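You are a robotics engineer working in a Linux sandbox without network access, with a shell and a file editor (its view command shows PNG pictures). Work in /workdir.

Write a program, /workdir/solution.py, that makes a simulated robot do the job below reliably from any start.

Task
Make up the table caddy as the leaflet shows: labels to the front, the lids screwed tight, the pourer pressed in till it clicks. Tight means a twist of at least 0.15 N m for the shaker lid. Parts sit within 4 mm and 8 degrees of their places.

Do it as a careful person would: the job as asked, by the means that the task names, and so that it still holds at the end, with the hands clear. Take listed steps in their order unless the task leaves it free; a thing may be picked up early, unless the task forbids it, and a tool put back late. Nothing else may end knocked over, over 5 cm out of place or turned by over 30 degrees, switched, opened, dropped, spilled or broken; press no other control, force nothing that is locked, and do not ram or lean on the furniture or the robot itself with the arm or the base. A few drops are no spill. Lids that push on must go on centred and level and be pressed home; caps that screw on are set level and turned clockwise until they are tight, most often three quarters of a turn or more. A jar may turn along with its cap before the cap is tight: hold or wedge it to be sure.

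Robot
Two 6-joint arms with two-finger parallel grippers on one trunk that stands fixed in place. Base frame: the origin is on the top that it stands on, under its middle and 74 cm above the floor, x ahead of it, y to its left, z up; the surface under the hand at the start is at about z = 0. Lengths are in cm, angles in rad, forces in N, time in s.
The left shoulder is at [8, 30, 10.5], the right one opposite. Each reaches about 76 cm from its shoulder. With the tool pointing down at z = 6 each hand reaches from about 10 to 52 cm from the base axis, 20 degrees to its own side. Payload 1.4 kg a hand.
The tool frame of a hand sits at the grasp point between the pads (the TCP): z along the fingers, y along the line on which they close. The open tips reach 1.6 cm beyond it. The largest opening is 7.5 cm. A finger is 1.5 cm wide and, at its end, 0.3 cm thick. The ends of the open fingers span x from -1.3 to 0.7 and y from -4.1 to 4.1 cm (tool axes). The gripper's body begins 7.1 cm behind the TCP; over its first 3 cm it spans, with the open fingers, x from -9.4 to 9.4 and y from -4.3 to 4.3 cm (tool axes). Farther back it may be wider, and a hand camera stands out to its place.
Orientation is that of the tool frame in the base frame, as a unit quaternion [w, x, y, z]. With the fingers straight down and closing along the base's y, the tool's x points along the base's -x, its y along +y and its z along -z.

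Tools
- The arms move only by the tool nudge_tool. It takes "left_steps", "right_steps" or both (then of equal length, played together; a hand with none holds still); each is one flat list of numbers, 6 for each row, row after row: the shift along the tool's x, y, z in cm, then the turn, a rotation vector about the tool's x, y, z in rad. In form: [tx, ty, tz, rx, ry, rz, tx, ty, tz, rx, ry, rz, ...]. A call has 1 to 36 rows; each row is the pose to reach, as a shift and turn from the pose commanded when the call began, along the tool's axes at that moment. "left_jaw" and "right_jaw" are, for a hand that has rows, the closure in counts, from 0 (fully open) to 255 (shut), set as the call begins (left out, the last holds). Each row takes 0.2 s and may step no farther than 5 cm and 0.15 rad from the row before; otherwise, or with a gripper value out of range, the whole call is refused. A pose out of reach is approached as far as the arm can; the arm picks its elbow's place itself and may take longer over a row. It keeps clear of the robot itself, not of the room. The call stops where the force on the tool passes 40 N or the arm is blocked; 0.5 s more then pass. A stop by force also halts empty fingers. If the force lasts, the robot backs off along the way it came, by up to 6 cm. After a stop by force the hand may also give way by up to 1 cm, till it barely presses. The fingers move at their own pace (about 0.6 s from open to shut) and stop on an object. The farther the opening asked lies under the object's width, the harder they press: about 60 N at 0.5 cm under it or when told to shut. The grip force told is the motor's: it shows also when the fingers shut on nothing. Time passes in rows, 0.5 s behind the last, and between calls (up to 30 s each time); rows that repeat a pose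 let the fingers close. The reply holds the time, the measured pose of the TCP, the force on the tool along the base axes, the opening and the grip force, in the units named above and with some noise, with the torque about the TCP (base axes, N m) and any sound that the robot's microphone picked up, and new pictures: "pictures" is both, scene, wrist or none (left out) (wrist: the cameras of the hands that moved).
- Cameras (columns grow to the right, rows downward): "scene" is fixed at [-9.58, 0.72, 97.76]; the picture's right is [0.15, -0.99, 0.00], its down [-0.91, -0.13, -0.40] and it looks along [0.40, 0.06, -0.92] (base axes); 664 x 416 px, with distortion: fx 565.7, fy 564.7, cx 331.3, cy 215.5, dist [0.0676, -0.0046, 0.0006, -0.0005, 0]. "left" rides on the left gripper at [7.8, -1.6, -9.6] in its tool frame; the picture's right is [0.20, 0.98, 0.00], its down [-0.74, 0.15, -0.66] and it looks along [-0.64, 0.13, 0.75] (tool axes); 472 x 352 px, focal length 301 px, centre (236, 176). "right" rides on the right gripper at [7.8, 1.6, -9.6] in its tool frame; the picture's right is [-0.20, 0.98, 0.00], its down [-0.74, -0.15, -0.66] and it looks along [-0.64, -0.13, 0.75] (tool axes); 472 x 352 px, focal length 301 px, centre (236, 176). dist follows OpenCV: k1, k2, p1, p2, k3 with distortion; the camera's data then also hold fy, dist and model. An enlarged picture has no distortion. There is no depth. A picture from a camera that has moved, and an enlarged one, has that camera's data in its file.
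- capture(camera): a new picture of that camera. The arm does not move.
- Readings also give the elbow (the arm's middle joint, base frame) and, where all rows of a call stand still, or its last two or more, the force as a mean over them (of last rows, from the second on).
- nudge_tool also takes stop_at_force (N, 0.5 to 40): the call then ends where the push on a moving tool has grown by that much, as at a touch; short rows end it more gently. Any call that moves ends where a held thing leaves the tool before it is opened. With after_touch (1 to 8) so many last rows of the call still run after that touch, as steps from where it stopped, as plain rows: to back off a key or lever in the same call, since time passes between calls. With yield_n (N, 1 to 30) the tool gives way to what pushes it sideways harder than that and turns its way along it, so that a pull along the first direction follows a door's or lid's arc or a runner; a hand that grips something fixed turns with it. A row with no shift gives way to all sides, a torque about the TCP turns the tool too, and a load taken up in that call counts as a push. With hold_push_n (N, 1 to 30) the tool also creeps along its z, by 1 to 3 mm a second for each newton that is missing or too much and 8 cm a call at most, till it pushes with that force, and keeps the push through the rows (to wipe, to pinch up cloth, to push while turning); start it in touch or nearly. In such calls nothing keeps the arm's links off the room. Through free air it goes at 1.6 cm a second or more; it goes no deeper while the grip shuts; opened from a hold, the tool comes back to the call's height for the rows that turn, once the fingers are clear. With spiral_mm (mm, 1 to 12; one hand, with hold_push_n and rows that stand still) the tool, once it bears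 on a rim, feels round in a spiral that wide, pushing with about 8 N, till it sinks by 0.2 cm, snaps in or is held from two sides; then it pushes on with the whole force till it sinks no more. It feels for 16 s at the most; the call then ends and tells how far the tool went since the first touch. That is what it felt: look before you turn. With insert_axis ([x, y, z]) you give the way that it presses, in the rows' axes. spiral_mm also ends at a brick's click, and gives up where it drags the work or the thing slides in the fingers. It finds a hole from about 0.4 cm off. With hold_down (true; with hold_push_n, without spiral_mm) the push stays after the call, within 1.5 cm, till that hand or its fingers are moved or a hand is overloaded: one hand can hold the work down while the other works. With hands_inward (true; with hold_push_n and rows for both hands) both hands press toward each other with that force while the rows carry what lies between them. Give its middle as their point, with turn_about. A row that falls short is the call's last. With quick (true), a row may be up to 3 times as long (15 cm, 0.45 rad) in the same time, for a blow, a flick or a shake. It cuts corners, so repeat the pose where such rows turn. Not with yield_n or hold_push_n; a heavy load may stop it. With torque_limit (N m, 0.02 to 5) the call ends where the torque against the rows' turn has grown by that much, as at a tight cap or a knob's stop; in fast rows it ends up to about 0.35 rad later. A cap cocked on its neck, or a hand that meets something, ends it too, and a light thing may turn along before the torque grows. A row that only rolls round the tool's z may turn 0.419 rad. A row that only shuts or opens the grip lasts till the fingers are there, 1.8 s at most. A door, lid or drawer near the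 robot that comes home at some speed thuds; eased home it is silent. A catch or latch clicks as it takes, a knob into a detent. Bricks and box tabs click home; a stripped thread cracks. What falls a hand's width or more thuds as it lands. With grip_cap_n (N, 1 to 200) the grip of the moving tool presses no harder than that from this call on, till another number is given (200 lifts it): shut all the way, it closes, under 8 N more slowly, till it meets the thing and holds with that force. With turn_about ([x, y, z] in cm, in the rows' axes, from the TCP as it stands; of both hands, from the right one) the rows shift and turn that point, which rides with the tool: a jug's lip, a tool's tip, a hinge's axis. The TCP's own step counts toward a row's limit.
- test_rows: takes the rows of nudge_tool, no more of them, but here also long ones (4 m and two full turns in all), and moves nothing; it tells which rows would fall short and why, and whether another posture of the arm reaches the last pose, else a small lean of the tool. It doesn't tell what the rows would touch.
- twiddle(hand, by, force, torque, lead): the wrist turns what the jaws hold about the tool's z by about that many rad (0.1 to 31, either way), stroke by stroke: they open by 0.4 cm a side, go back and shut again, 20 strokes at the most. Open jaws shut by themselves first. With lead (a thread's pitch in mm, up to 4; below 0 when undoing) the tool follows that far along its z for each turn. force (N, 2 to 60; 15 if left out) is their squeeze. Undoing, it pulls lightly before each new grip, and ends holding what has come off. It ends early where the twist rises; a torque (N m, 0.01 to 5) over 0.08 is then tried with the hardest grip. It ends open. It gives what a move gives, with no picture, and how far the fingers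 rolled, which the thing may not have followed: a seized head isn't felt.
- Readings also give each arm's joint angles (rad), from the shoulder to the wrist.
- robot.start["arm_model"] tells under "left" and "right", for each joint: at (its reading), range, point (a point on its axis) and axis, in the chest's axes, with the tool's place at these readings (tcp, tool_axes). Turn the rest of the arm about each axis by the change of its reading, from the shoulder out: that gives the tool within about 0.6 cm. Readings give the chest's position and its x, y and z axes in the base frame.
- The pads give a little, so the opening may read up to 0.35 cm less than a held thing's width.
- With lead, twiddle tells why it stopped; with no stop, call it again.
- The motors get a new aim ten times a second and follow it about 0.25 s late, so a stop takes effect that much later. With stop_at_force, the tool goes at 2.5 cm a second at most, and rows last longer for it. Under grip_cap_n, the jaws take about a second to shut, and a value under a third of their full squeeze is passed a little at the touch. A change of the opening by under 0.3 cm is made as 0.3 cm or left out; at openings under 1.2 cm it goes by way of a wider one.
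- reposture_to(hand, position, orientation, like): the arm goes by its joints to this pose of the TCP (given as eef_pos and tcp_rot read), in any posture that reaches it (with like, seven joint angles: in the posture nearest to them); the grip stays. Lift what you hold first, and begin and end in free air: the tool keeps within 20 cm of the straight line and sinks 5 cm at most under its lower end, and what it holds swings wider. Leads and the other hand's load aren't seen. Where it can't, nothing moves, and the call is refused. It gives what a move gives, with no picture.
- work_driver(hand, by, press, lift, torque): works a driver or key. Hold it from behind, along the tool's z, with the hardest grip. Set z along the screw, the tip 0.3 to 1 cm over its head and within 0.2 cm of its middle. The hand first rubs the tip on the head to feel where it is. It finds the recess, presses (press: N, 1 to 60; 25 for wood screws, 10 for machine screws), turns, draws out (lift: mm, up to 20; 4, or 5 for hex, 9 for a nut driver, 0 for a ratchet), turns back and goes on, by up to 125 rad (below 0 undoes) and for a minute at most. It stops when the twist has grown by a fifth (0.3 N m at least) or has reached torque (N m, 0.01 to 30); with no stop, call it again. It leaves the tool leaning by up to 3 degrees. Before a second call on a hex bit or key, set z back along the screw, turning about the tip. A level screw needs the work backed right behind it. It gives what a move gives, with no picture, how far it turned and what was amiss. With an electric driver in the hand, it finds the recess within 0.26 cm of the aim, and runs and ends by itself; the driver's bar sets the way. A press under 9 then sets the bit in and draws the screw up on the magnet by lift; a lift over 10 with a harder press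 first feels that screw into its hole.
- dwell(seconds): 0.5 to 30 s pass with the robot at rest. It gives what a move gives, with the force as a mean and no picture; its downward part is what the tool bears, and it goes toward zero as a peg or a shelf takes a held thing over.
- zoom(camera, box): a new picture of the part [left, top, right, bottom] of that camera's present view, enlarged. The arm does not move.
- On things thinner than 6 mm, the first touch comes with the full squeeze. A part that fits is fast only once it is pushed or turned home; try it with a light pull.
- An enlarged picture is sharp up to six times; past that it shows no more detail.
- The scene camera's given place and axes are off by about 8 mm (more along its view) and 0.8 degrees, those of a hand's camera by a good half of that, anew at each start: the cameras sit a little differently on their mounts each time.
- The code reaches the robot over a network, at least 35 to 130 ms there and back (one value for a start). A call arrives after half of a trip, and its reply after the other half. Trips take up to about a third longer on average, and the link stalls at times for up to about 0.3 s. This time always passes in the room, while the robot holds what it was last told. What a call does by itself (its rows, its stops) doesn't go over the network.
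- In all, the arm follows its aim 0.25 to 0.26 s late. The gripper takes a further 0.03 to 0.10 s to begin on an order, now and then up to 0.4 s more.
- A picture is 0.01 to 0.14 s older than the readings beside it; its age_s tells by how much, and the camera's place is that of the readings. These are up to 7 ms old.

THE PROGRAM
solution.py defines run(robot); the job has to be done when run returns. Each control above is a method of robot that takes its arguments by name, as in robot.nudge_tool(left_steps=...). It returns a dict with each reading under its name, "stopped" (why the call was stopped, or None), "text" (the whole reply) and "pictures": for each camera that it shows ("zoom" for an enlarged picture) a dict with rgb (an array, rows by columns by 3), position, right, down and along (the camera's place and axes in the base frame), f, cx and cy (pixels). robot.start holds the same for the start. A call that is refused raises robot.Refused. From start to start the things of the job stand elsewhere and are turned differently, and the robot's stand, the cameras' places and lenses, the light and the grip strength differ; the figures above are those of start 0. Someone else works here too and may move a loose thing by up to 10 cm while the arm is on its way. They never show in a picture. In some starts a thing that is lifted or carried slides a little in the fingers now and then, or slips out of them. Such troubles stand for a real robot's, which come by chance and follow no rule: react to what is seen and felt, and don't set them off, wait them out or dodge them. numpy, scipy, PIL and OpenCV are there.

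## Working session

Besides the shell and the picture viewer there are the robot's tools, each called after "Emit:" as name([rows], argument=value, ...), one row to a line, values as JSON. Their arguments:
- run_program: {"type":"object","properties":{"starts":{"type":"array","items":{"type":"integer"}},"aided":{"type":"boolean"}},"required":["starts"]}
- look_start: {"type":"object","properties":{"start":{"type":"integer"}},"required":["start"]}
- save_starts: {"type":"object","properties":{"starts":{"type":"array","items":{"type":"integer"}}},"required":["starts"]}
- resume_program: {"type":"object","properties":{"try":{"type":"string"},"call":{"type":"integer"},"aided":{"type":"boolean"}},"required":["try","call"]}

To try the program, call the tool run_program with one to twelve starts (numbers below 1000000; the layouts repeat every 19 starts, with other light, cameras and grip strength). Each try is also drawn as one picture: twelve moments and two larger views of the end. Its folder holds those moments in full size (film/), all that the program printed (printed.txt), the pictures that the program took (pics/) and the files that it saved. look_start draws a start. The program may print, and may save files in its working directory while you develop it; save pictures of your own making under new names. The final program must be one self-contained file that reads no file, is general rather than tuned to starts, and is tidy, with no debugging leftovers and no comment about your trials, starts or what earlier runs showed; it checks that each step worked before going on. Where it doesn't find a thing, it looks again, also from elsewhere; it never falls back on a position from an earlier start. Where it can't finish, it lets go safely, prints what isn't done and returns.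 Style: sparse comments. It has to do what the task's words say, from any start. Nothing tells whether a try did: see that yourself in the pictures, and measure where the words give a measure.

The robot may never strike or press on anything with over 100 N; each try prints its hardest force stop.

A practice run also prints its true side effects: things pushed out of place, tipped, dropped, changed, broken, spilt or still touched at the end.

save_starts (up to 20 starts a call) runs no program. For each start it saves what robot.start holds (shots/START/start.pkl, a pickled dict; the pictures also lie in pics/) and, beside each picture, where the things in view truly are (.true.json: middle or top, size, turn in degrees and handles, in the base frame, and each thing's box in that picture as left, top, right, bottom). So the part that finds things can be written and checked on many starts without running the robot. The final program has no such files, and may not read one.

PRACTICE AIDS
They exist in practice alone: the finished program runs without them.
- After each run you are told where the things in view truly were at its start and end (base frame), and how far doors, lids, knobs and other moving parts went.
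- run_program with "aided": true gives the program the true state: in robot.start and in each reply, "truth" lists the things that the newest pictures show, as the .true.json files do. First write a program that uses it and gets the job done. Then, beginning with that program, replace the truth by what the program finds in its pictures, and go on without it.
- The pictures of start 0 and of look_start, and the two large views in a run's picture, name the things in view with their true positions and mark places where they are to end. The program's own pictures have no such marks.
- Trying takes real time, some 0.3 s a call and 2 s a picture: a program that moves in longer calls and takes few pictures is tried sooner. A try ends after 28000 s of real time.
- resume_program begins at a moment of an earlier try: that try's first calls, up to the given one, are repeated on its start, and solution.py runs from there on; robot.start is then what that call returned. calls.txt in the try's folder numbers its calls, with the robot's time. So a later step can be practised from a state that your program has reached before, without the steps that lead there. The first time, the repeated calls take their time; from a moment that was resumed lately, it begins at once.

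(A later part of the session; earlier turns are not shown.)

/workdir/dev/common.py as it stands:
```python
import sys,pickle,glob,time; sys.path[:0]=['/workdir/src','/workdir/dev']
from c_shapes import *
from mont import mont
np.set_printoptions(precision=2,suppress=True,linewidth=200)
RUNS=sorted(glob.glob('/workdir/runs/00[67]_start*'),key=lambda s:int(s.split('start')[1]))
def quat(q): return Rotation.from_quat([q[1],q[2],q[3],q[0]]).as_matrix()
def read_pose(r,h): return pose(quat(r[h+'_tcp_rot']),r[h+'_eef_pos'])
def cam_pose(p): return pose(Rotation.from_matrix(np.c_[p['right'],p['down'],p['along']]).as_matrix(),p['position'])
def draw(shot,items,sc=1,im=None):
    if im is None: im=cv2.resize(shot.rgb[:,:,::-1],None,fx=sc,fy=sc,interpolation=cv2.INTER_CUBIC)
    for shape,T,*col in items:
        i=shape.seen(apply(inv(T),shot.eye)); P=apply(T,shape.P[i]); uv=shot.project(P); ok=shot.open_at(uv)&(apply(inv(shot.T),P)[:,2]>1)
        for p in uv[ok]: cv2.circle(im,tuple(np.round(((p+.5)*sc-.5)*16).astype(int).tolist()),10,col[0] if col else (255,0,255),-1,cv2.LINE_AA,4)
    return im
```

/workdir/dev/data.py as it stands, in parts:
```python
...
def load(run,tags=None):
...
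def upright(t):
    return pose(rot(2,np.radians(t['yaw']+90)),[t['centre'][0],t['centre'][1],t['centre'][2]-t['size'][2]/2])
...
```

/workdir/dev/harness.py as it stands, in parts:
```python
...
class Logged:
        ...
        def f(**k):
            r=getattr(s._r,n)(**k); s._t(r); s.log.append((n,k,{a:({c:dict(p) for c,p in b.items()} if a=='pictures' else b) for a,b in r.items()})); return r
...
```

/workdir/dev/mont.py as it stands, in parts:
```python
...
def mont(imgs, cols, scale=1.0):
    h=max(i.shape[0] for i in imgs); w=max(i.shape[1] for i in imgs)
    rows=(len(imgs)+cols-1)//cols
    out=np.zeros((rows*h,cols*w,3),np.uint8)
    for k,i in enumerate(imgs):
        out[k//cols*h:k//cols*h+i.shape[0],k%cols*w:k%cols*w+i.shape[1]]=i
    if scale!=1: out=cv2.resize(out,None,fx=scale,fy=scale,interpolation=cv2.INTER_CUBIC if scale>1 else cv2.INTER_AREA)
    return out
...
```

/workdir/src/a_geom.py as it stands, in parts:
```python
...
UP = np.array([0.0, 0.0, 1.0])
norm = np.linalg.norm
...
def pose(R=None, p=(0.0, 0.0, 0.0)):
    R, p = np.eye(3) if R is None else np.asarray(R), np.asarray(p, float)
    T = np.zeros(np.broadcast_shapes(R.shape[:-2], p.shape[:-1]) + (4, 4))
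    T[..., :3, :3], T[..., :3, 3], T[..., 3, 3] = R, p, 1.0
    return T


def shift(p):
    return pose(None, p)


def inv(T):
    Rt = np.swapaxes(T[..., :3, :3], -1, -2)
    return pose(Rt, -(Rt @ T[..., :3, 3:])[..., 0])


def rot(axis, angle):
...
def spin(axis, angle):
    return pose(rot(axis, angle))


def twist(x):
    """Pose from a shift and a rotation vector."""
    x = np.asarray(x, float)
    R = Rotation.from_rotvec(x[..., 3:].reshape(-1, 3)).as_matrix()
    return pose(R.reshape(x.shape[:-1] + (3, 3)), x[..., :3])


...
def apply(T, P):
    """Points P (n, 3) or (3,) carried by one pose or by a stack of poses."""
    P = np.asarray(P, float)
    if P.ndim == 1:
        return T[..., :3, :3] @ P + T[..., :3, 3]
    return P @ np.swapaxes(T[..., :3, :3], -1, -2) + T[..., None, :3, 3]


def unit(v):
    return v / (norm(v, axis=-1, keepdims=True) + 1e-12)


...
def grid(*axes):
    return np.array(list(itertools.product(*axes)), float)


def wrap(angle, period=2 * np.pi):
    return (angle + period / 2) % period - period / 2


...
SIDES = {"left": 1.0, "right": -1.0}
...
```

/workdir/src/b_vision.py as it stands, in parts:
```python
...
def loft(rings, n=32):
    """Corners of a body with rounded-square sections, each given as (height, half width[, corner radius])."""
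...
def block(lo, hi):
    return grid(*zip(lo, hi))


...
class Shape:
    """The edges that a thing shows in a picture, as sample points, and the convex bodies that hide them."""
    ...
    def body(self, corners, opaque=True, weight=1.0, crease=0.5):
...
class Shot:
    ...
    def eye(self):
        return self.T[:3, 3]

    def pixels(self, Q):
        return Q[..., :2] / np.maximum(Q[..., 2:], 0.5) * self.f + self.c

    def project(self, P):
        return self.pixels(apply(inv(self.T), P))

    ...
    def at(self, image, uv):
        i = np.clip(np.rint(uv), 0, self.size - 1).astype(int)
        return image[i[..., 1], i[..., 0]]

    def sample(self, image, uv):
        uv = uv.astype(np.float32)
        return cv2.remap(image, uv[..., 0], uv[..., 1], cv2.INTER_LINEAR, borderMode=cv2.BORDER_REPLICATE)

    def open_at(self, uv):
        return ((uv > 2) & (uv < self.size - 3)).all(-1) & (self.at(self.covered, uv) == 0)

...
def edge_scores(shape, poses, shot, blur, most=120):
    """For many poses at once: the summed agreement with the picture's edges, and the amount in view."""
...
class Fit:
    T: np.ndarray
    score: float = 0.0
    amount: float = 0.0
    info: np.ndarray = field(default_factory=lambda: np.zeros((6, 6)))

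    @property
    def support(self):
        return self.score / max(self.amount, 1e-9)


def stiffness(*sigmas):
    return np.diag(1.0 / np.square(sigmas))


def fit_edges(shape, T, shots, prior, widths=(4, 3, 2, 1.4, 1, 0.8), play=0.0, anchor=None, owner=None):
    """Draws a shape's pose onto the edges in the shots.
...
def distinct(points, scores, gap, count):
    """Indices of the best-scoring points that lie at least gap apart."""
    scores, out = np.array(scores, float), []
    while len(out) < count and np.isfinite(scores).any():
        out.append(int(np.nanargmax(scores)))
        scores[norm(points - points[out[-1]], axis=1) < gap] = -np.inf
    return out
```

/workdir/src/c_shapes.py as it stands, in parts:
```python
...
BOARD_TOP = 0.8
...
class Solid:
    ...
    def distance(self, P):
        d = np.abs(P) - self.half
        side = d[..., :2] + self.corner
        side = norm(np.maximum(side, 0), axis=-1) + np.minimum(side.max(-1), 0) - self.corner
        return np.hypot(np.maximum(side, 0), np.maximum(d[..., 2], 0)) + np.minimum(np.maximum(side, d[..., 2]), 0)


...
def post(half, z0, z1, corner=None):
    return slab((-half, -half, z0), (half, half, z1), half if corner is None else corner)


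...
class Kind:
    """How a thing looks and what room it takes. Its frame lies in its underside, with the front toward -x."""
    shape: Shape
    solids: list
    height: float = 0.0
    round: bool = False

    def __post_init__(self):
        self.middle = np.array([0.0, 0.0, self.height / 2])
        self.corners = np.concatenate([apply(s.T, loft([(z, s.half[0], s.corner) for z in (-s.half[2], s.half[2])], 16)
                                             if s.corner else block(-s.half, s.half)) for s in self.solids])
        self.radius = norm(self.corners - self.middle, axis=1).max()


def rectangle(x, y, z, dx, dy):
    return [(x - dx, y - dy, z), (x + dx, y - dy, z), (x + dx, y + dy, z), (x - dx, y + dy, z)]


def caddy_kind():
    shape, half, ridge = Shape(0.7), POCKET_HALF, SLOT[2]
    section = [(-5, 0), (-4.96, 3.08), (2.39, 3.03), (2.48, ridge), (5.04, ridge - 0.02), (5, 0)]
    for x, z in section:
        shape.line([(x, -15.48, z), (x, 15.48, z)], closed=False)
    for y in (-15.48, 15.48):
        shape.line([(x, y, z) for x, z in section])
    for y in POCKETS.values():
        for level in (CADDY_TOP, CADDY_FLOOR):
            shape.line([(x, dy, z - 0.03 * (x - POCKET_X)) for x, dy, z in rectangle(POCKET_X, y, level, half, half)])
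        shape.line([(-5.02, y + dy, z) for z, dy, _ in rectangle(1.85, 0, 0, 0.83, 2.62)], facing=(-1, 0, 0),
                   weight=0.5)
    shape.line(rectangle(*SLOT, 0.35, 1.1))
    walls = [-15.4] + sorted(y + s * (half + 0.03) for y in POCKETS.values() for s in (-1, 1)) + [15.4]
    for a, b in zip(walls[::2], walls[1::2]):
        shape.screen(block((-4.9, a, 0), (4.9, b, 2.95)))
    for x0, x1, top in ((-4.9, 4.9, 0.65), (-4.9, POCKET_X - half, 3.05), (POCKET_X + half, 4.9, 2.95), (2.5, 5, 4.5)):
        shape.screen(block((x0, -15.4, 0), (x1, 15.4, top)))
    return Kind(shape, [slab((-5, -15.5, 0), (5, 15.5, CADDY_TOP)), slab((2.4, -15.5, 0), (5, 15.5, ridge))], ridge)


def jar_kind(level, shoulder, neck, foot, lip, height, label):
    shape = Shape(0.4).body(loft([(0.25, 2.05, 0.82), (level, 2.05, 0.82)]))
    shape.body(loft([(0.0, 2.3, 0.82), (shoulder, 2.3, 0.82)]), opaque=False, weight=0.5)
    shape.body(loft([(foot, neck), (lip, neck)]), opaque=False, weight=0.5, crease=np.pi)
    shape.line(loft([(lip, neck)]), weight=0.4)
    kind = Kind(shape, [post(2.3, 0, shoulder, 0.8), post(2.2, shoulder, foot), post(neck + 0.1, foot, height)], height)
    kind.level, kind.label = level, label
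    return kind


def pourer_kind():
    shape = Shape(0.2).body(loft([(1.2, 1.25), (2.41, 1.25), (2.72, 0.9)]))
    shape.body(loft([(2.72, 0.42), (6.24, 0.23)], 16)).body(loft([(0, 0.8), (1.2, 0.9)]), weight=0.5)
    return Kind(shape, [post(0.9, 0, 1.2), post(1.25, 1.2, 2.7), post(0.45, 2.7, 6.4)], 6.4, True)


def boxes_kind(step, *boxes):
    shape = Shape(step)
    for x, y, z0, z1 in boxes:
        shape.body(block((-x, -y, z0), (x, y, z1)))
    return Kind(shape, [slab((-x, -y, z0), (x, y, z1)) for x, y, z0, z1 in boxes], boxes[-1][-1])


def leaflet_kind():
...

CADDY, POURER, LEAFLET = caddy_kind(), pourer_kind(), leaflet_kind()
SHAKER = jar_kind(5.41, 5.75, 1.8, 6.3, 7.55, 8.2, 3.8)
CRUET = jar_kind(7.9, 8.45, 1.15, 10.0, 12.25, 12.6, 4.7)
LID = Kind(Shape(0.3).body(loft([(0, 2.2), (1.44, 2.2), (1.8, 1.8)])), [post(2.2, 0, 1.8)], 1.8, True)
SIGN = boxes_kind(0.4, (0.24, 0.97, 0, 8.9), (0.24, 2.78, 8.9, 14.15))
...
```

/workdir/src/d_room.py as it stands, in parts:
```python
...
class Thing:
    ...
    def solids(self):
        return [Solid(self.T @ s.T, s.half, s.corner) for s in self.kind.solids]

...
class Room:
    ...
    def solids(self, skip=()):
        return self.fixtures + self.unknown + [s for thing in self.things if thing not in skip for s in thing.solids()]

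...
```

```bash
cd /workdir && export OMP_NUM_THREADS=1 OPENBLAS_NUM_THREADS=1
cat > src/g_sight.py <<'E'
from f_calib import *  # BUILD


# ---------------------------------------------------------------- finding things

def ramp(x, zero, one):
    return np.clip((x - zero) / (one - zero), 0, 1)


def raw_tones(shot):
    """Greenness (which warm or cool light leaves alone), warmth and brightness, as logarithms."""
    L = np.log(shot.smooth + 4)
    return np.dstack([L @ np.float32([-0.6, 1, -0.4]), L[..., 0] - L[..., 2], L.mean(2)])


def usual_tone(shots):
    return np.median(np.concatenate([raw_tones(shot)[shot.covered == 0][::7] for shot in shots]), 0)


def pixels_per_cm(shot):
    return shot.f * max(-shot.T[2, 2], 0.5) / max(shot.eye[2] - 2, 8)


def cue(shot, name):
    """How much each pixel looks like the named thing, from 0 to 1."""
    if name not in shot.cache:
        green, warm, bright = np.moveaxis(raw_tones(shot) - np.r_[shot.arm.tint[:2], usual_tone([shot])[2]], 2, 0)
        plain = ramp(np.abs(green), 0.06, 0.035) * ramp(warm, 0.02, -0.08)
        if name == "cheese":
            like = ramp(green, 0.04, 0.08) * ramp(green, 0.21, 0.16) * ramp(warm, -0.05, 0.05) * ramp(warm, 0.75, 0.55)
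        elif name == "chilli":
            like = ramp(green, -0.1, -0.2)
        elif name == "oregano":
            like = ramp(green, 0.07, 0.15) * ramp(warm - green, 0.1, -0.02)
        elif name == "oil":
            like = ramp(green, 0.08, 0.2) * ramp(warm - 2 * green, -0.1, 0.05)
        elif name == "lid":
            disc = cv2.getStructuringElement(cv2.MORPH_ELLIPSE, (2 * int(0.22 * pixels_per_cm(shot)) + 3,) * 2)
            dots = ramp(cv2.morphologyEx(bright, cv2.MORPH_BLACKHAT, disc), 0.05, 0.2) * plain
            like = ramp(cv2.GaussianBlur(dots, (0, 0), 0.3 * pixels_per_cm(shot)), 0.04, 0.2)
        elif name == "table":
            like = ramp(np.abs(green), 0.06, 0.035) * ramp(bright, -0.7, -0.5)
        else:
            like = plain * ramp(bright, -0.25, -0.55)
        shot.cache[name] = like.astype(np.float16)
    return shot.cache[name]


def votes(name, shots, points, size):
    """How much the shots agree that a blob of the named look lies at each point."""
    total, count = np.zeros(len(points)), np.zeros(len(points))
    for shot in shots:
        open_, sigma = (shot.covered == 0).astype(np.float32), 0.5 * size * pixels_per_cm(shot)
        Q = apply(inv(shot.T), points)
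        uv = shot.pixels(Q)
        inside = shot.open_at(uv) & (Q[:, 2] > 3)
        total += inside * shot.at(cv2.GaussianBlur(cue(shot, name) * open_, (0, 0), sigma), uv)
        count += inside * shot.at(cv2.GaussianBlur(open_, (0, 0), sigma), uv)
    return total / (count + 0.7)


def colour_scores(name, kind, poses, shot):
    """For many poses at once: how much of the thing's coloured part shows its colour, and how much is in view."""
    M = inv(shot.T) @ poses
    Q, normals = apply(M, kind.skin[:, :3]), kind.skin[:, 3:] @ np.swapaxes(M[:, :3, :3], 1, 2)
    uv = shot.pixels(Q)
    area = np.maximum(-(unit(Q) * normals).sum(-1), 0) * shot.open_at(uv) * (Q[..., 2] > 3)
    return (area * shot.at(cue(shot, name), uv)).sum(1), area.sum(1)


def appraise(name, kind, poses, shots):
    """Evidence for each of many like poses, from colour and from rough edges."""
    edges = np.sum([edge_scores(kind.shape, poses, shot, max(1, round(0.2 * pixels_per_cm(shot))), 80)
                    for shot in shots], 0)
    colour = np.sum([colour_scores(name, kind, poses, shot) for shot in shots], 0)
    return 2 * edges[0] / (edges[1] + 20) + colour[0] / (colour[1] + 2)


def in_view(shots, p):
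    return [shot for shot in shots if apply(inv(shot.T), p)[2] > 3 and shot.open_at(shot.project(p))]


def refit(name, kind, T, shots, owner=None):
    """Fits a loose thing to the shots, and seats it level if it nearly is."""
    def fit(start, tilt, lift, widths):
        frame = np.kron(np.eye(2), start[:3, :3])
        prior = frame.T @ stiffness(1, 1, lift, tilt, tilt, 0.3) @ frame + np.diag([0, 0, 0, 0, 0, 1e4 * kind.round])
        return fit_edges(kind.shape, start, shots, prior, widths, 0.06, owner=owner)

    result = fit(T, 0.1, 0.3, (4, 3, 2, 1.4, 1))
    level = kind.seated(result.T)
    if level is not None:
        seated = fit(level, 0.002, 0.03, (2, 1.4, 1))
        result = seated if seated.support > result.support - 0.015 else result
    colour = np.sum([colour_scores(name, kind, result.T[None], shot) for shot in shots], 0)[:, 0]
    result.colour = colour[0] / (colour[1] + 1)
    return result


def merit(fit):
    return fit.score / (fit.amount + 15) + 0.25 * fit.colour


def examine(name, kind, spot, shots, reach=1.3):
    """Fits for every way in which the thing may rest with its coloured part near a spot, the best first."""
    steps = np.arange(-round(reach / 0.6), round(reach / 0.6) + 1) * 0.6
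    starts, scores = [], []
    for R, levels in kind.rests:
        offsets = grid(steps, steps, np.array(levels) - (kind.corners @ R[2]).min())
        poses = pose(R, offsets + (spot - R @ kind.heart) * (1, 1, 0))
        score = appraise(name, kind, poses, shots)
        starts.append(poses[score.argmax()])
        scores.append(score.max())
    starts = np.array(starts)
    picked = list(np.argsort(scores)[-2:]) + distinct(starts[:, :3, 2], scores, 0.25, 5)
    return sorted((refit(name, kind, starts[i], shots) for i in set(picked)), key=merit, reverse=True)


def search(name, kind, shots, area, taken=(), count=3):
    """Fits at the likeliest places within an area (x0, y0, x1, y1), the best first."""
    heights = np.unique([np.round(kind.heart @ R[2] - (kind.corners @ R[2]).min() + z) for R, zs in kind.rests for z in zs])
    points = grid(np.arange(area[0], area[2], 0.7), np.arange(area[1], area[3], 0.7), heights)
    for thing in taken:
        near = np.min([s.distance(apply(inv(s.T), points)) for s in thing.solids()], 0)
        points = points[near > 0.3]
    vote, fits = votes(name, shots, points, kind.blob), []
    for i in distinct(points, vote, 4.0, count):
        if vote[i] > max(0.1, 0.55 * vote.max()) and in_view(shots, points[i]):
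            nearest = sorted(in_view(shots, points[i]), key=lambda shot: norm(shot.eye - points[i]) / shot.f)
            fits.append(examine(name, kind, points[i], nearest[:5])[0])
            fits[-1].vote = vote[i]
    return sorted(fits, key=merit, reverse=True)


def find_large(kind, shots, places, count):
    """Fits of a large thing that stands on the table at one of the places (x, y, turn)."""
    poses = pose(rot(2, places[:, 2]), places * (1, 1, 0))
    score, amount = np.sum([edge_scores(kind.shape, poses, shot, 4, 90) for shot in shots], 0)
    fits = [fit_edges(kind.shape, poses[i], shots, stiffness(2, 2, 0.03, 0.002, 0.002, 0.1), (6, 4, 3, 2, 1.4, 1), 0.1)
            for i in distinct(places, score / (amount + 100), 3.0, count)]
    return sorted(fits, key=lambda fit: -fit.score / (fit.amount + 100))
E
python - <<'E'
import re
p='/workdir/src/c_shapes.py'; s=open(p).read()
s=s.replace('''    round: bool = False

    def __post_init__(self):''','''    round: bool = False
    rests: list = ()  # the ways in which it may rest: how it is turned, and the heights of its lowest point

    def __post_init__(self):''')
s=s.replace('''        self.radius = norm(self.corners - self.middle, axis=1).max()
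''','''        self.radius = norm(self.corners - self.middle, axis=1).max()

    def coloured(self, corners, blob):
        """Notes the convex part that has the thing's colour, as points with outward normals as long as their areas."""
        hull, random = ConvexHull(corners), np.random.default_rng(0)
        triangles = corners[hull.simplices]
        areas = np.cumsum(norm(np.cross(triangles[:, 1] - triangles[:, 0], triangles[:, 2] - triangles[:, 0]), axis=1))
        i = np.searchsorted(areas, (np.arange(120) + 0.5) / 120 * areas[-1])
        P = (random.dirichlet((1, 1, 1), 120)[..., None] * triangles[i]).sum(1)
        self.skin, self.heart, self.blob = np.c_[P, hull.equations[i, :3] * hull.area / 120], corners.mean(0), blob
        return self

    def seated(self, T):
        """The like pose in which it rests level on the table, a board or its stand, if that is near."""
        up = T[2, :3]
        for R, levels in self.rests:
            flat = np.r_[unit(up[:2]) * norm(R[2, :2]), R[2, 2]] if self.round else R[2]
            for want in flat @ rot(2, np.arange(4) * np.pi / 2):
                if abs(abs(want[2]) - 0.5) > 0.49 and up @ want > np.cos(0.12):
                    turn = twist(np.r_[0, 0, 0, np.cross(want, up)])
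                    S = T @ shift(self.heart) @ turn @ shift(-self.heart)
                    drops = apply(S, self.corners)[:, 2].min() - np.array(levels)
                    if np.abs(drops).min() < 0.4:
                        return shift(-UP * drops[np.abs(drops).argmin()]) @ S
        return None


def rests(tilt, headings, rolls, levels=(0.0, BOARD_TOP)):
    """Resting turns of a thing tipped by tilt toward each heading and rolled about its own axis; degrees."""
    return [(rot(2, h) @ rot(1, np.radians(tilt)) @ rot(2, r), levels) for h, r in np.radians(grid(headings, rolls))]
''')
s=s.replace('''    kind.level, kind.label = level, label
    return kind
''','''    kind.rests = (rests(0, [0], range(0, 90, 15)) + rests(18, range(0, 360, 45), range(0, 90, 22), [0.0])
                  + rests(90, range(0, 360, 15), [0]) + rests(90, range(0, 360, 15), [45], [0.0]))
    kind.level, kind.label = level, label
    return kind.coloured(loft([(0.25, 2.05, 0.82), (level, 2.05, 0.82)]), 2.0)
''')
s=s.replace('''    return Kind(shape, [post(0.9, 0, 1.2), post(1.25, 1.2, 2.7), post(0.45, 2.7, 6.4)], 6.4, True)
''','''    kind = Kind(shape, [post(0.9, 0, 1.2), post(1.25, 1.2, 2.7), post(0.45, 2.7, 6.4)], 6.4, True)
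    kind.rests = rests(0, [0], [0], [0.0, 0.9]) + rests(90, range(0, 360, 15), [0])
    return kind.coloured(loft([(0.1, 0.85), (1.2, 1.25), (2.6, 1.2)]), 1.2)


def lid_kind():
    kind = Kind(Shape(0.3).body(loft([(0, 2.2), (1.44, 2.2), (1.8, 1.8)])), [post(2.2, 0, 1.8)], 1.8, True)
    kind.rests = rests(0, [0], [0]) + rests(19, range(0, 360, 30), [0], [0.0])
    return kind.coloured(loft([(1.78, 1.4), (1.8, 1.4)]), 1.4)


def sign_kind():
    kind = boxes_kind(0.4, (0.24, 0.97, 0, 8.9), (0.24, 2.78, 8.9, 14.15))
    kind.rests = rests(0, [0], range(-90, 90, 10), [1.3]) + rests(90, range(0, 360, 10), [0])
    return kind.coloured(block((-0.24, -2.78, 8.9), (0.24, 2.78, 14.15)), 1.5)
''')
s=s.replace("CADDY, POURER, LEAFLET = caddy_kind(), pourer_kind(), leaflet_kind()","CADDY, LEAFLET, LID, POURER, SIGN = caddy_kind(), leaflet_kind(), lid_kind(), pourer_kind(), sign_kind()")
s=re.sub(r"\nLID = Kind.*\nSIGN = boxes_kind.*","",s)
open(p,'w').write(s)
p='/workdir/src/b_vision.py'; s=open(p).read()
s=s.replace("    amount: float = 0.0\n","    amount: float = 0.0\n",1).replace("np.zeros((6, 6)))\n","np.zeros((6, 6)))\n    colour: float = 0.0\n",1)
open(p,'w').write(s)
E
cat > dev/p3.py <<'E'
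from data import *
from g_sight import *
from types import SimpleNamespace as NS
NAMES={'cheese':('cheese shaker',SHAKER),'chilli':('chilli shaker',SHAKER),'oregano':('oregano shaker',SHAKER),'oil':('oil cruet',CRUET),'lid':('shaker lid',LID),'pourer':('oil pourer',POURER),'sign':('table number sign',SIGN)}
def get(run,tags=('survey','cal')):
    things,shots=load(run,tags+('cal',))
    for h in SIDES:
        a=NS(tint=usual_tone([s for s in shots if s.h==h and s.tag=='cal'][:5]))
        for s in shots:
            if s.h==h: s.arm=a
    return things,shots
def err(kind,T,things,full):
    c=apply(T,kind.middle); t=min([t for t in things if t['name']==full],key=lambda t:norm(c-t['centre'])); d=c-t['centre']
    tilt=np.degrees(np.arccos(np.clip(T[2,2],-1,1))); yaw=np.degrees(wrap(np.arctan2(T[1,0],T[0,0])-np.radians(t['yaw']+90),np.pi/2)) if t['tilt']<30 and not kind.round else 0
    return norm(d),'d%s tilt %.0f/%d yaw %.0f'%(d.round(1),tilt,t['tilt'],yaw), abs(tilt-t['tilt'])
if __name__=='__main__':
  for run in [RUNS[i] for i in map(int,sys.argv[2:])] or RUNS:
    things,shots=get(run); shots=[s for s in shots if s.tag=='survey']
    for name in sys.argv[1].split(','):
        full,kind=NAMES[name]; t=time.time(); fits=search(name,kind,shots,(12,-66,66,66),count=5 if name=='lid' else 3)
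        print(run[-7:],name,'%.1fs'%(time.time()-t),' | '.join(('OK ' if e[0]<.5 and e[2]<6 else 'BAD ')+(e[1] if e[0]<6 else 'far')+' v%.2f s%.2f a%.0f c%.2f'%(f.vote,f.support,f.amount,f.colour) for f in fits for e in [err(kind,f.T,things,full)]))
E
python dev/p3.py cheese,chilli,oregano,oil,lid,pourer,sign 0 8 13
```

```text
_start0 cheese 2.4s OK d[ 0.  0. -0.] tilt 2/0 yaw 0 v0.77 s0.61 a469 c0.75 | BAD far v0.45 s0.41 a601 c0.40 | BAD d[ 1.8 -1.7 -2.6] tilt 90/0 yaw -9 v0.47 s0.31 a319 c0.72
_start0 chilli 0.7s OK d[0.  0.  0.3] tilt 1/0 yaw -0 v0.74 s0.70 a438 c0.73
_start0 oregano 1.4s OK d[ 0.1 -0.   0. ] tilt 1/0 yaw 0 v0.74 s0.60 a407 c0.73 | BAD d[ 1.7  3.2 -3.1] tilt 95/0 yaw -31 v0.41 s0.35 a347 c0.65
_start0 oil 1.8s OK d[ 0.1 -0.1 -0. ] tilt 0/0 yaw 0 v0.76 s0.56 a620 c0.49 | BAD d[ 1.1  0.2 -0.1] tilt 17/0 yaw -1 v0.58 s0.39 a672 c0.68
_start0 lid 0.7s OK d[ 0.   0.1 -0. ] tilt 0/0 yaw 0 v0.81 s0.78 a258 c0.94 | OK d[-0.1  0.  -0.3] tilt 18/19 yaw 0 v0.54 s0.70 a261 c0.73 | OK d[ 0.1 -0.1 -0. ] tilt 0/0 yaw 0 v0.55 s0.69 a267 c0.66 | BAD far v0.48 s0.55 a89 c0.48 | BAD far v0.49 s0.48 a61 c0.55
_start0 pourer 0.6s BAD d[ 0.2 -0.8 -0.9] tilt 0/0 yaw 0 v0.65 s0.57 a275 c0.73 | BAD far v0.56 s0.45 a134 c0.82 | BAD far v0.53 s0.32 a137 c0.85
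_start0 sign 0.9s BAD far v0.63 s0.34 a206 c0.59 | BAD far v0.69 s0.28 a228 c0.76 | BAD far v0.61 s0.28 a314 c0.29
start11 cheese 2.4s OK d[-0.1  0.  -0.1] tilt 2/0 yaw 0 v0.82 s0.65 a690 c0.76 | BAD d[ 1.8 -2.8 -2.6] tilt 90/0 yaw 24 v0.63 s0.34 a650 c0.77
start11 chilli 1.0s OK d[-0.2  0.2 -0.1] tilt 15/16 yaw -2 v0.75 s0.58 a519 c0.73
start11 oregano 1.6s OK d[-0.  -0.2 -0. ] tilt 0/0 yaw -0 v0.72 s0.62 a472 c0.70 | BAD d[ 2.2  2.2 -2.6] tilt 90/0 yaw -22 v0.67 s0.44 a434 c0.78
start11 oil 1.9s BAD d[ 0.3  4.7 -0.4] tilt 97/90 yaw 0 v0.61 s0.49 a579 c0.72 | BAD d[0.2 4.4 0.5] tilt 85/90 yaw 0 v0.79 s0.50 a643 c0.66
start11 lid 0.7s OK d[-0.2  0.  -0.3] tilt 1/0 yaw 0 v0.80 s0.79 a240 c0.92 | OK d[-0.  -0.2  0. ] tilt 0/0 yaw 0 v0.69 s0.69 a177 c0.90 | BAD d[ 0.  -0.2 -0.3] tilt 18/0 yaw 0 v0.72 s0.56 a169 c0.90 | BAD far v0.60 s0.36 a162 c0.65 | BAD far v0.45 s0.40 a148 c0.43
start11 pourer 1.0s OK d[ 0.1 -0.2 -0. ] tilt 0/0 yaw 0 v0.64 s0.74 a266 c0.79 | BAD far v0.68 s0.40 a542 c0.76 | BAD far v0.74 s0.28 a158 c0.89
start11 sign 1.1s BAD d[-0.3 -0.4 -0.7] tilt 3/0 yaw -3 v0.70 s0.49 a630 c0.72 | BAD far v0.73 s0.34 a138 c0.87 | BAD far v0.71 s0.31 a176 c0.86
start18 cheese 1.4s OK d[ 0.1  0.1 -0.3] tilt 1/0 yaw -1 v0.77 s0.62 a381 c0.90 | OK d[ 0.1  0.1 -0.3] tilt 1/0 yaw -1 v0.63 s0.62 a381 c0.90
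start18 chilli 1.6s OK d[ 0.1  0.2 -0.1] tilt 16/16 yaw -0 v0.78 s0.64 a614 c0.73 | BAD d[ 3.7  1.5 -2.4] tilt 90/16 yaw -29 v0.46 s0.34 a549 c0.69
start18 oregano 2.2s OK d[-0.   0.   0.2] tilt 1/0 yaw 0 v0.83 s0.68 a740 c0.73 | BAD d[ 1.4  0.7 -0.1] tilt 22/0 yaw -38 v0.47 s0.40 a621 c0.72
start18 oil 2.0s OK d[ 0.1  0.2 -0.5] tilt 89/90 yaw 0 v0.82 s0.66 a533 c0.91 | BAD d[-1.4  0.2 -0.1] tilt 90/90 yaw 0 v0.77 s0.43 a550 c0.77 | BAD d[ 3.8  0.2 -1. ] tilt 94/90 yaw 0 v0.64 s0.39 a327 c0.72
start18 lid 0.7s OK d[-0.1  0.1  0. ] tilt 0/0 yaw 0 v0.73 s0.74 a248 c0.90 | BAD d[ 0.1  0.  -0.8] tilt 0/0 yaw 0 v0.73 s0.70 a176 c0.92 | OK d[ 0.   0.1 -0. ] tilt 0/0 yaw 0 v0.59 s0.74 a297 c0.61 | BAD far v0.65 s0.47 a267 c0.69 | BAD far v0.48 s0.41 a80 c0.53
start18 pourer 1.0s OK d[0.2 0.3 0. ] tilt 90/90 yaw 0 v0.73 s0.72 a398 c0.75 | BAD far v0.60 s0.45 a637 c0.44 | BAD far v0.59 s0.40 a57 c0.78
start18 sign 1.3s OK d[ 0.1  0.1 -0.1] tilt 0/0 yaw 0 v0.62 s0.71 a664 c0.75 | BAD far v0.68 s0.32 a456 c0.47 | BAD far v0.60 s0.25 a179 c0.67
```

```bash
cd /workdir && export OMP_NUM_THREADS=1 OPENBLAS_NUM_THREADS=1 && cat > dev/p4.py <<'E'
from p3 import *
from scipy.ndimage import gaussian_filter
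def patch(s,F,kind):
    ys,zs=np.arange(-1.9,1.91,.05),kind.label+np.arange(-1.2,1.21,.05)
    uv=s.project(apply(F,grid([-2.33],ys,zs))).reshape(len(ys),len(zs),2)
    return s.sample(s.smooth,uv),s.open_at(uv).mean()
R=[]
for run in RUNS:
    things,shots=get(run,('zoom c','zoom oreg','zoom oil c'))
    for name in('cheese','chilli','oregano','oil'):
        full,kind=NAMES[name]; t=[t for t in things if t['name']==full][0]
        if t['tilt']>3: continue
        for s in shots:
            if s.tag!='zoom '+full: continue
            T=fit_edges(kind.shape,upright(t),[s],stiffness(.2,.2,.03,.003,.003,.02),play=.1).T
            for k in range(4):
                F=T@spin(2,k*np.pi/2); d=s.eye-apply(F,[-2.3,0,kind.label]); c=-unit(d)@F[:3,0]
                if c<.25: continue
                im,op=patch(s,F,kind)
                if op<.95: continue
                L=np.log(im.mean(2)+10); D=gaussian_filter(L,(.8,2.5))-gaussian_filter(L,(4,2.5)); e=np.abs(D[10:-10]).mean(0); m=e[21:28].mean(); o=(e[:5].mean()+e[-5:].mean())/2
                R.append((k==0,name,c,m,o,im,s.f/norm(d)))
R.sort(key=lambda r:(r[0],r[1],r[3]))
ims=[]
for r in R:
    im=cv2.resize(np.ascontiguousarray(r[5].transpose(1,0,2)[::-1,::-1,::-1]).astype(np.uint8),None,fx=1.5,fy=1.5); im=cv2.copyMakeBorder(im,0,14,0,2,0); cv2.putText(im,'%.2f %.0f %.0f'%(r[2],r[3]*1000,r[4]*1000),(1,im.shape[0]-3),0,.4,(255,255,255)); ims.append(im)
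cv2.imwrite('v/a.png',mont(ims,14))
E
python dev/p4.py
```

```text
(no output)
```

View /workdir/v/a.png

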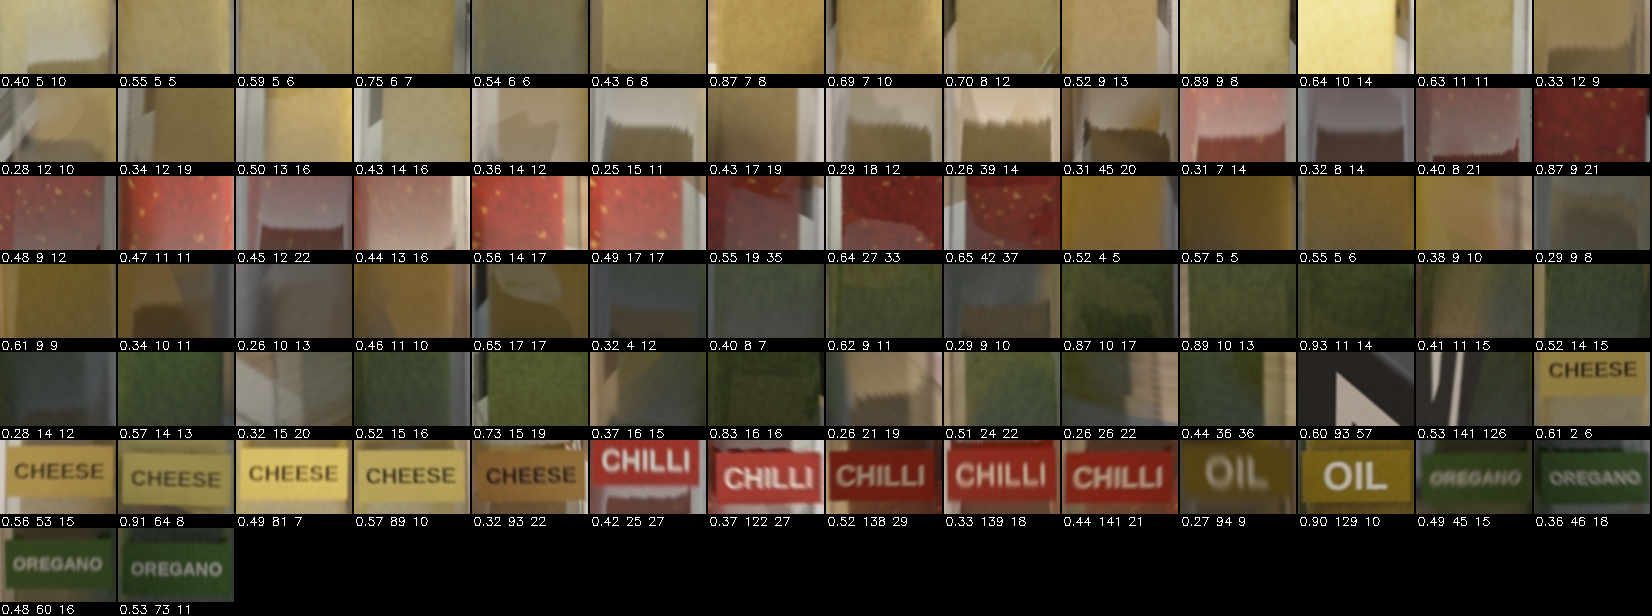

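```bash
cd /workdir && export OMP_NUM_THREADS=1 OPENBLAS_NUM_THREADS=1 && cat >> dev/p4.py <<'E'
print(cv2.__version__)
def word(text,w,h):
    c=np.zeros((120,600),np.uint8); cv2.putText(c,text,(20,90),cv2.FONT_HERSHEY_SIMPLEX,2.5,255,9); x,y,a,b=cv2.boundingRect(c)
    t=cv2.resize(c[y:y+b,x:x+a].astype(np.float32),(round(w*20),round(h*20)),interpolation=cv2.INTER_AREA); return cv2.GaussianBlur(cv2.copyMakeBorder(t,4,4,1,1,0),(0,0),1.2)
W={'cheese':(2.95,.55),'chilli':(2.95,.72),'oil':(2.05,.95),'oregano':(3.0,.46)}
out={}
for lab,name,c,m,o,im,sc in R:
    L=np.log(im.mean(2)+10).T[::-1,::-1].astype(np.float32)*(-1 if name=='cheese' else 1); t=word(name.upper(),*W[name])
    hp=lambda a:cv2.GaussianBlur(a,(0,0),.8)-cv2.GaussianBlur(a,(0,0),4)
    out.setdefault((name,lab),[]).append((cv2.matchTemplate(hp(L),hp(t),cv2.TM_CCOEFF_NORMED).max(),cv2.matchTemplate(hp(L),hp(t)[::-1,::-1].copy(),cv2.TM_CCOEFF_NORMED).max()))
for k,v in out.items(): print(k,np.array(v).T)
E
python dev/p4.py
```

```text
4.12.0
('cheese', False) [[0.33 0.21 0.34 0.19 0.21 0.21 0.18 0.27 0.31 0.2  0.18 0.16 0.21 0.44 0.31 0.16 0.11 0.12 0.2  0.47 0.21 0.44 0.43 0.4 ]
 [0.33 0.17 0.25 0.19 0.19 0.28 0.24 0.27 0.29 0.12 0.17 0.22 0.29 0.44 0.31 0.27 0.18 0.22 0.22 0.45 0.17 0.38 0.44 0.34]]
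('chilli', False) [[0.37 0.4  0.41 0.22 0.24 0.2  0.43 0.25 0.31 0.27 0.33 0.24 0.14]
 [0.31 0.33 0.33 0.2  0.25 0.21 0.38 0.17 0.17 0.12 0.32 0.31 0.34]]
('oil', False) [[0.17 0.27 0.22 0.21 0.33 0.24 0.37 0.16 0.29 0.36]
 [0.2  0.25 0.28 0.21 0.41 0.29 0.36 0.21 0.27 0.27]]
('oregano', False) [[0.53 0.24 0.35 0.34 0.3  0.18 0.25 0.28 0.09 0.44 0.18 0.16 0.13 0.18 0.27 0.33 0.45 0.07 0.3  0.08 0.07 0.06]
 [0.51 0.23 0.34 0.35 0.31 0.18 0.24 0.25 0.12 0.41 0.16 0.18 0.13 0.17 0.26 0.35 0.39 0.07 0.29 0.07 0.06 0.05]]
('cheese', True) [[0.77 0.83 0.8  0.8  0.8  0.81]
 [0.53 0.55 0.55 0.53 0.54 0.56]]
('chilli', True) [[0.88 0.89 0.89 0.85 0.93]
 [0.46 0.53 0.52 0.42 0.54]]
('oil', True) [[0.84 0.89]
 [0.57 0.62]]
('oregano', True) [[0.92 0.92 0.87 0.91]
 [0.83 0.84 0.8  0.81]]
```

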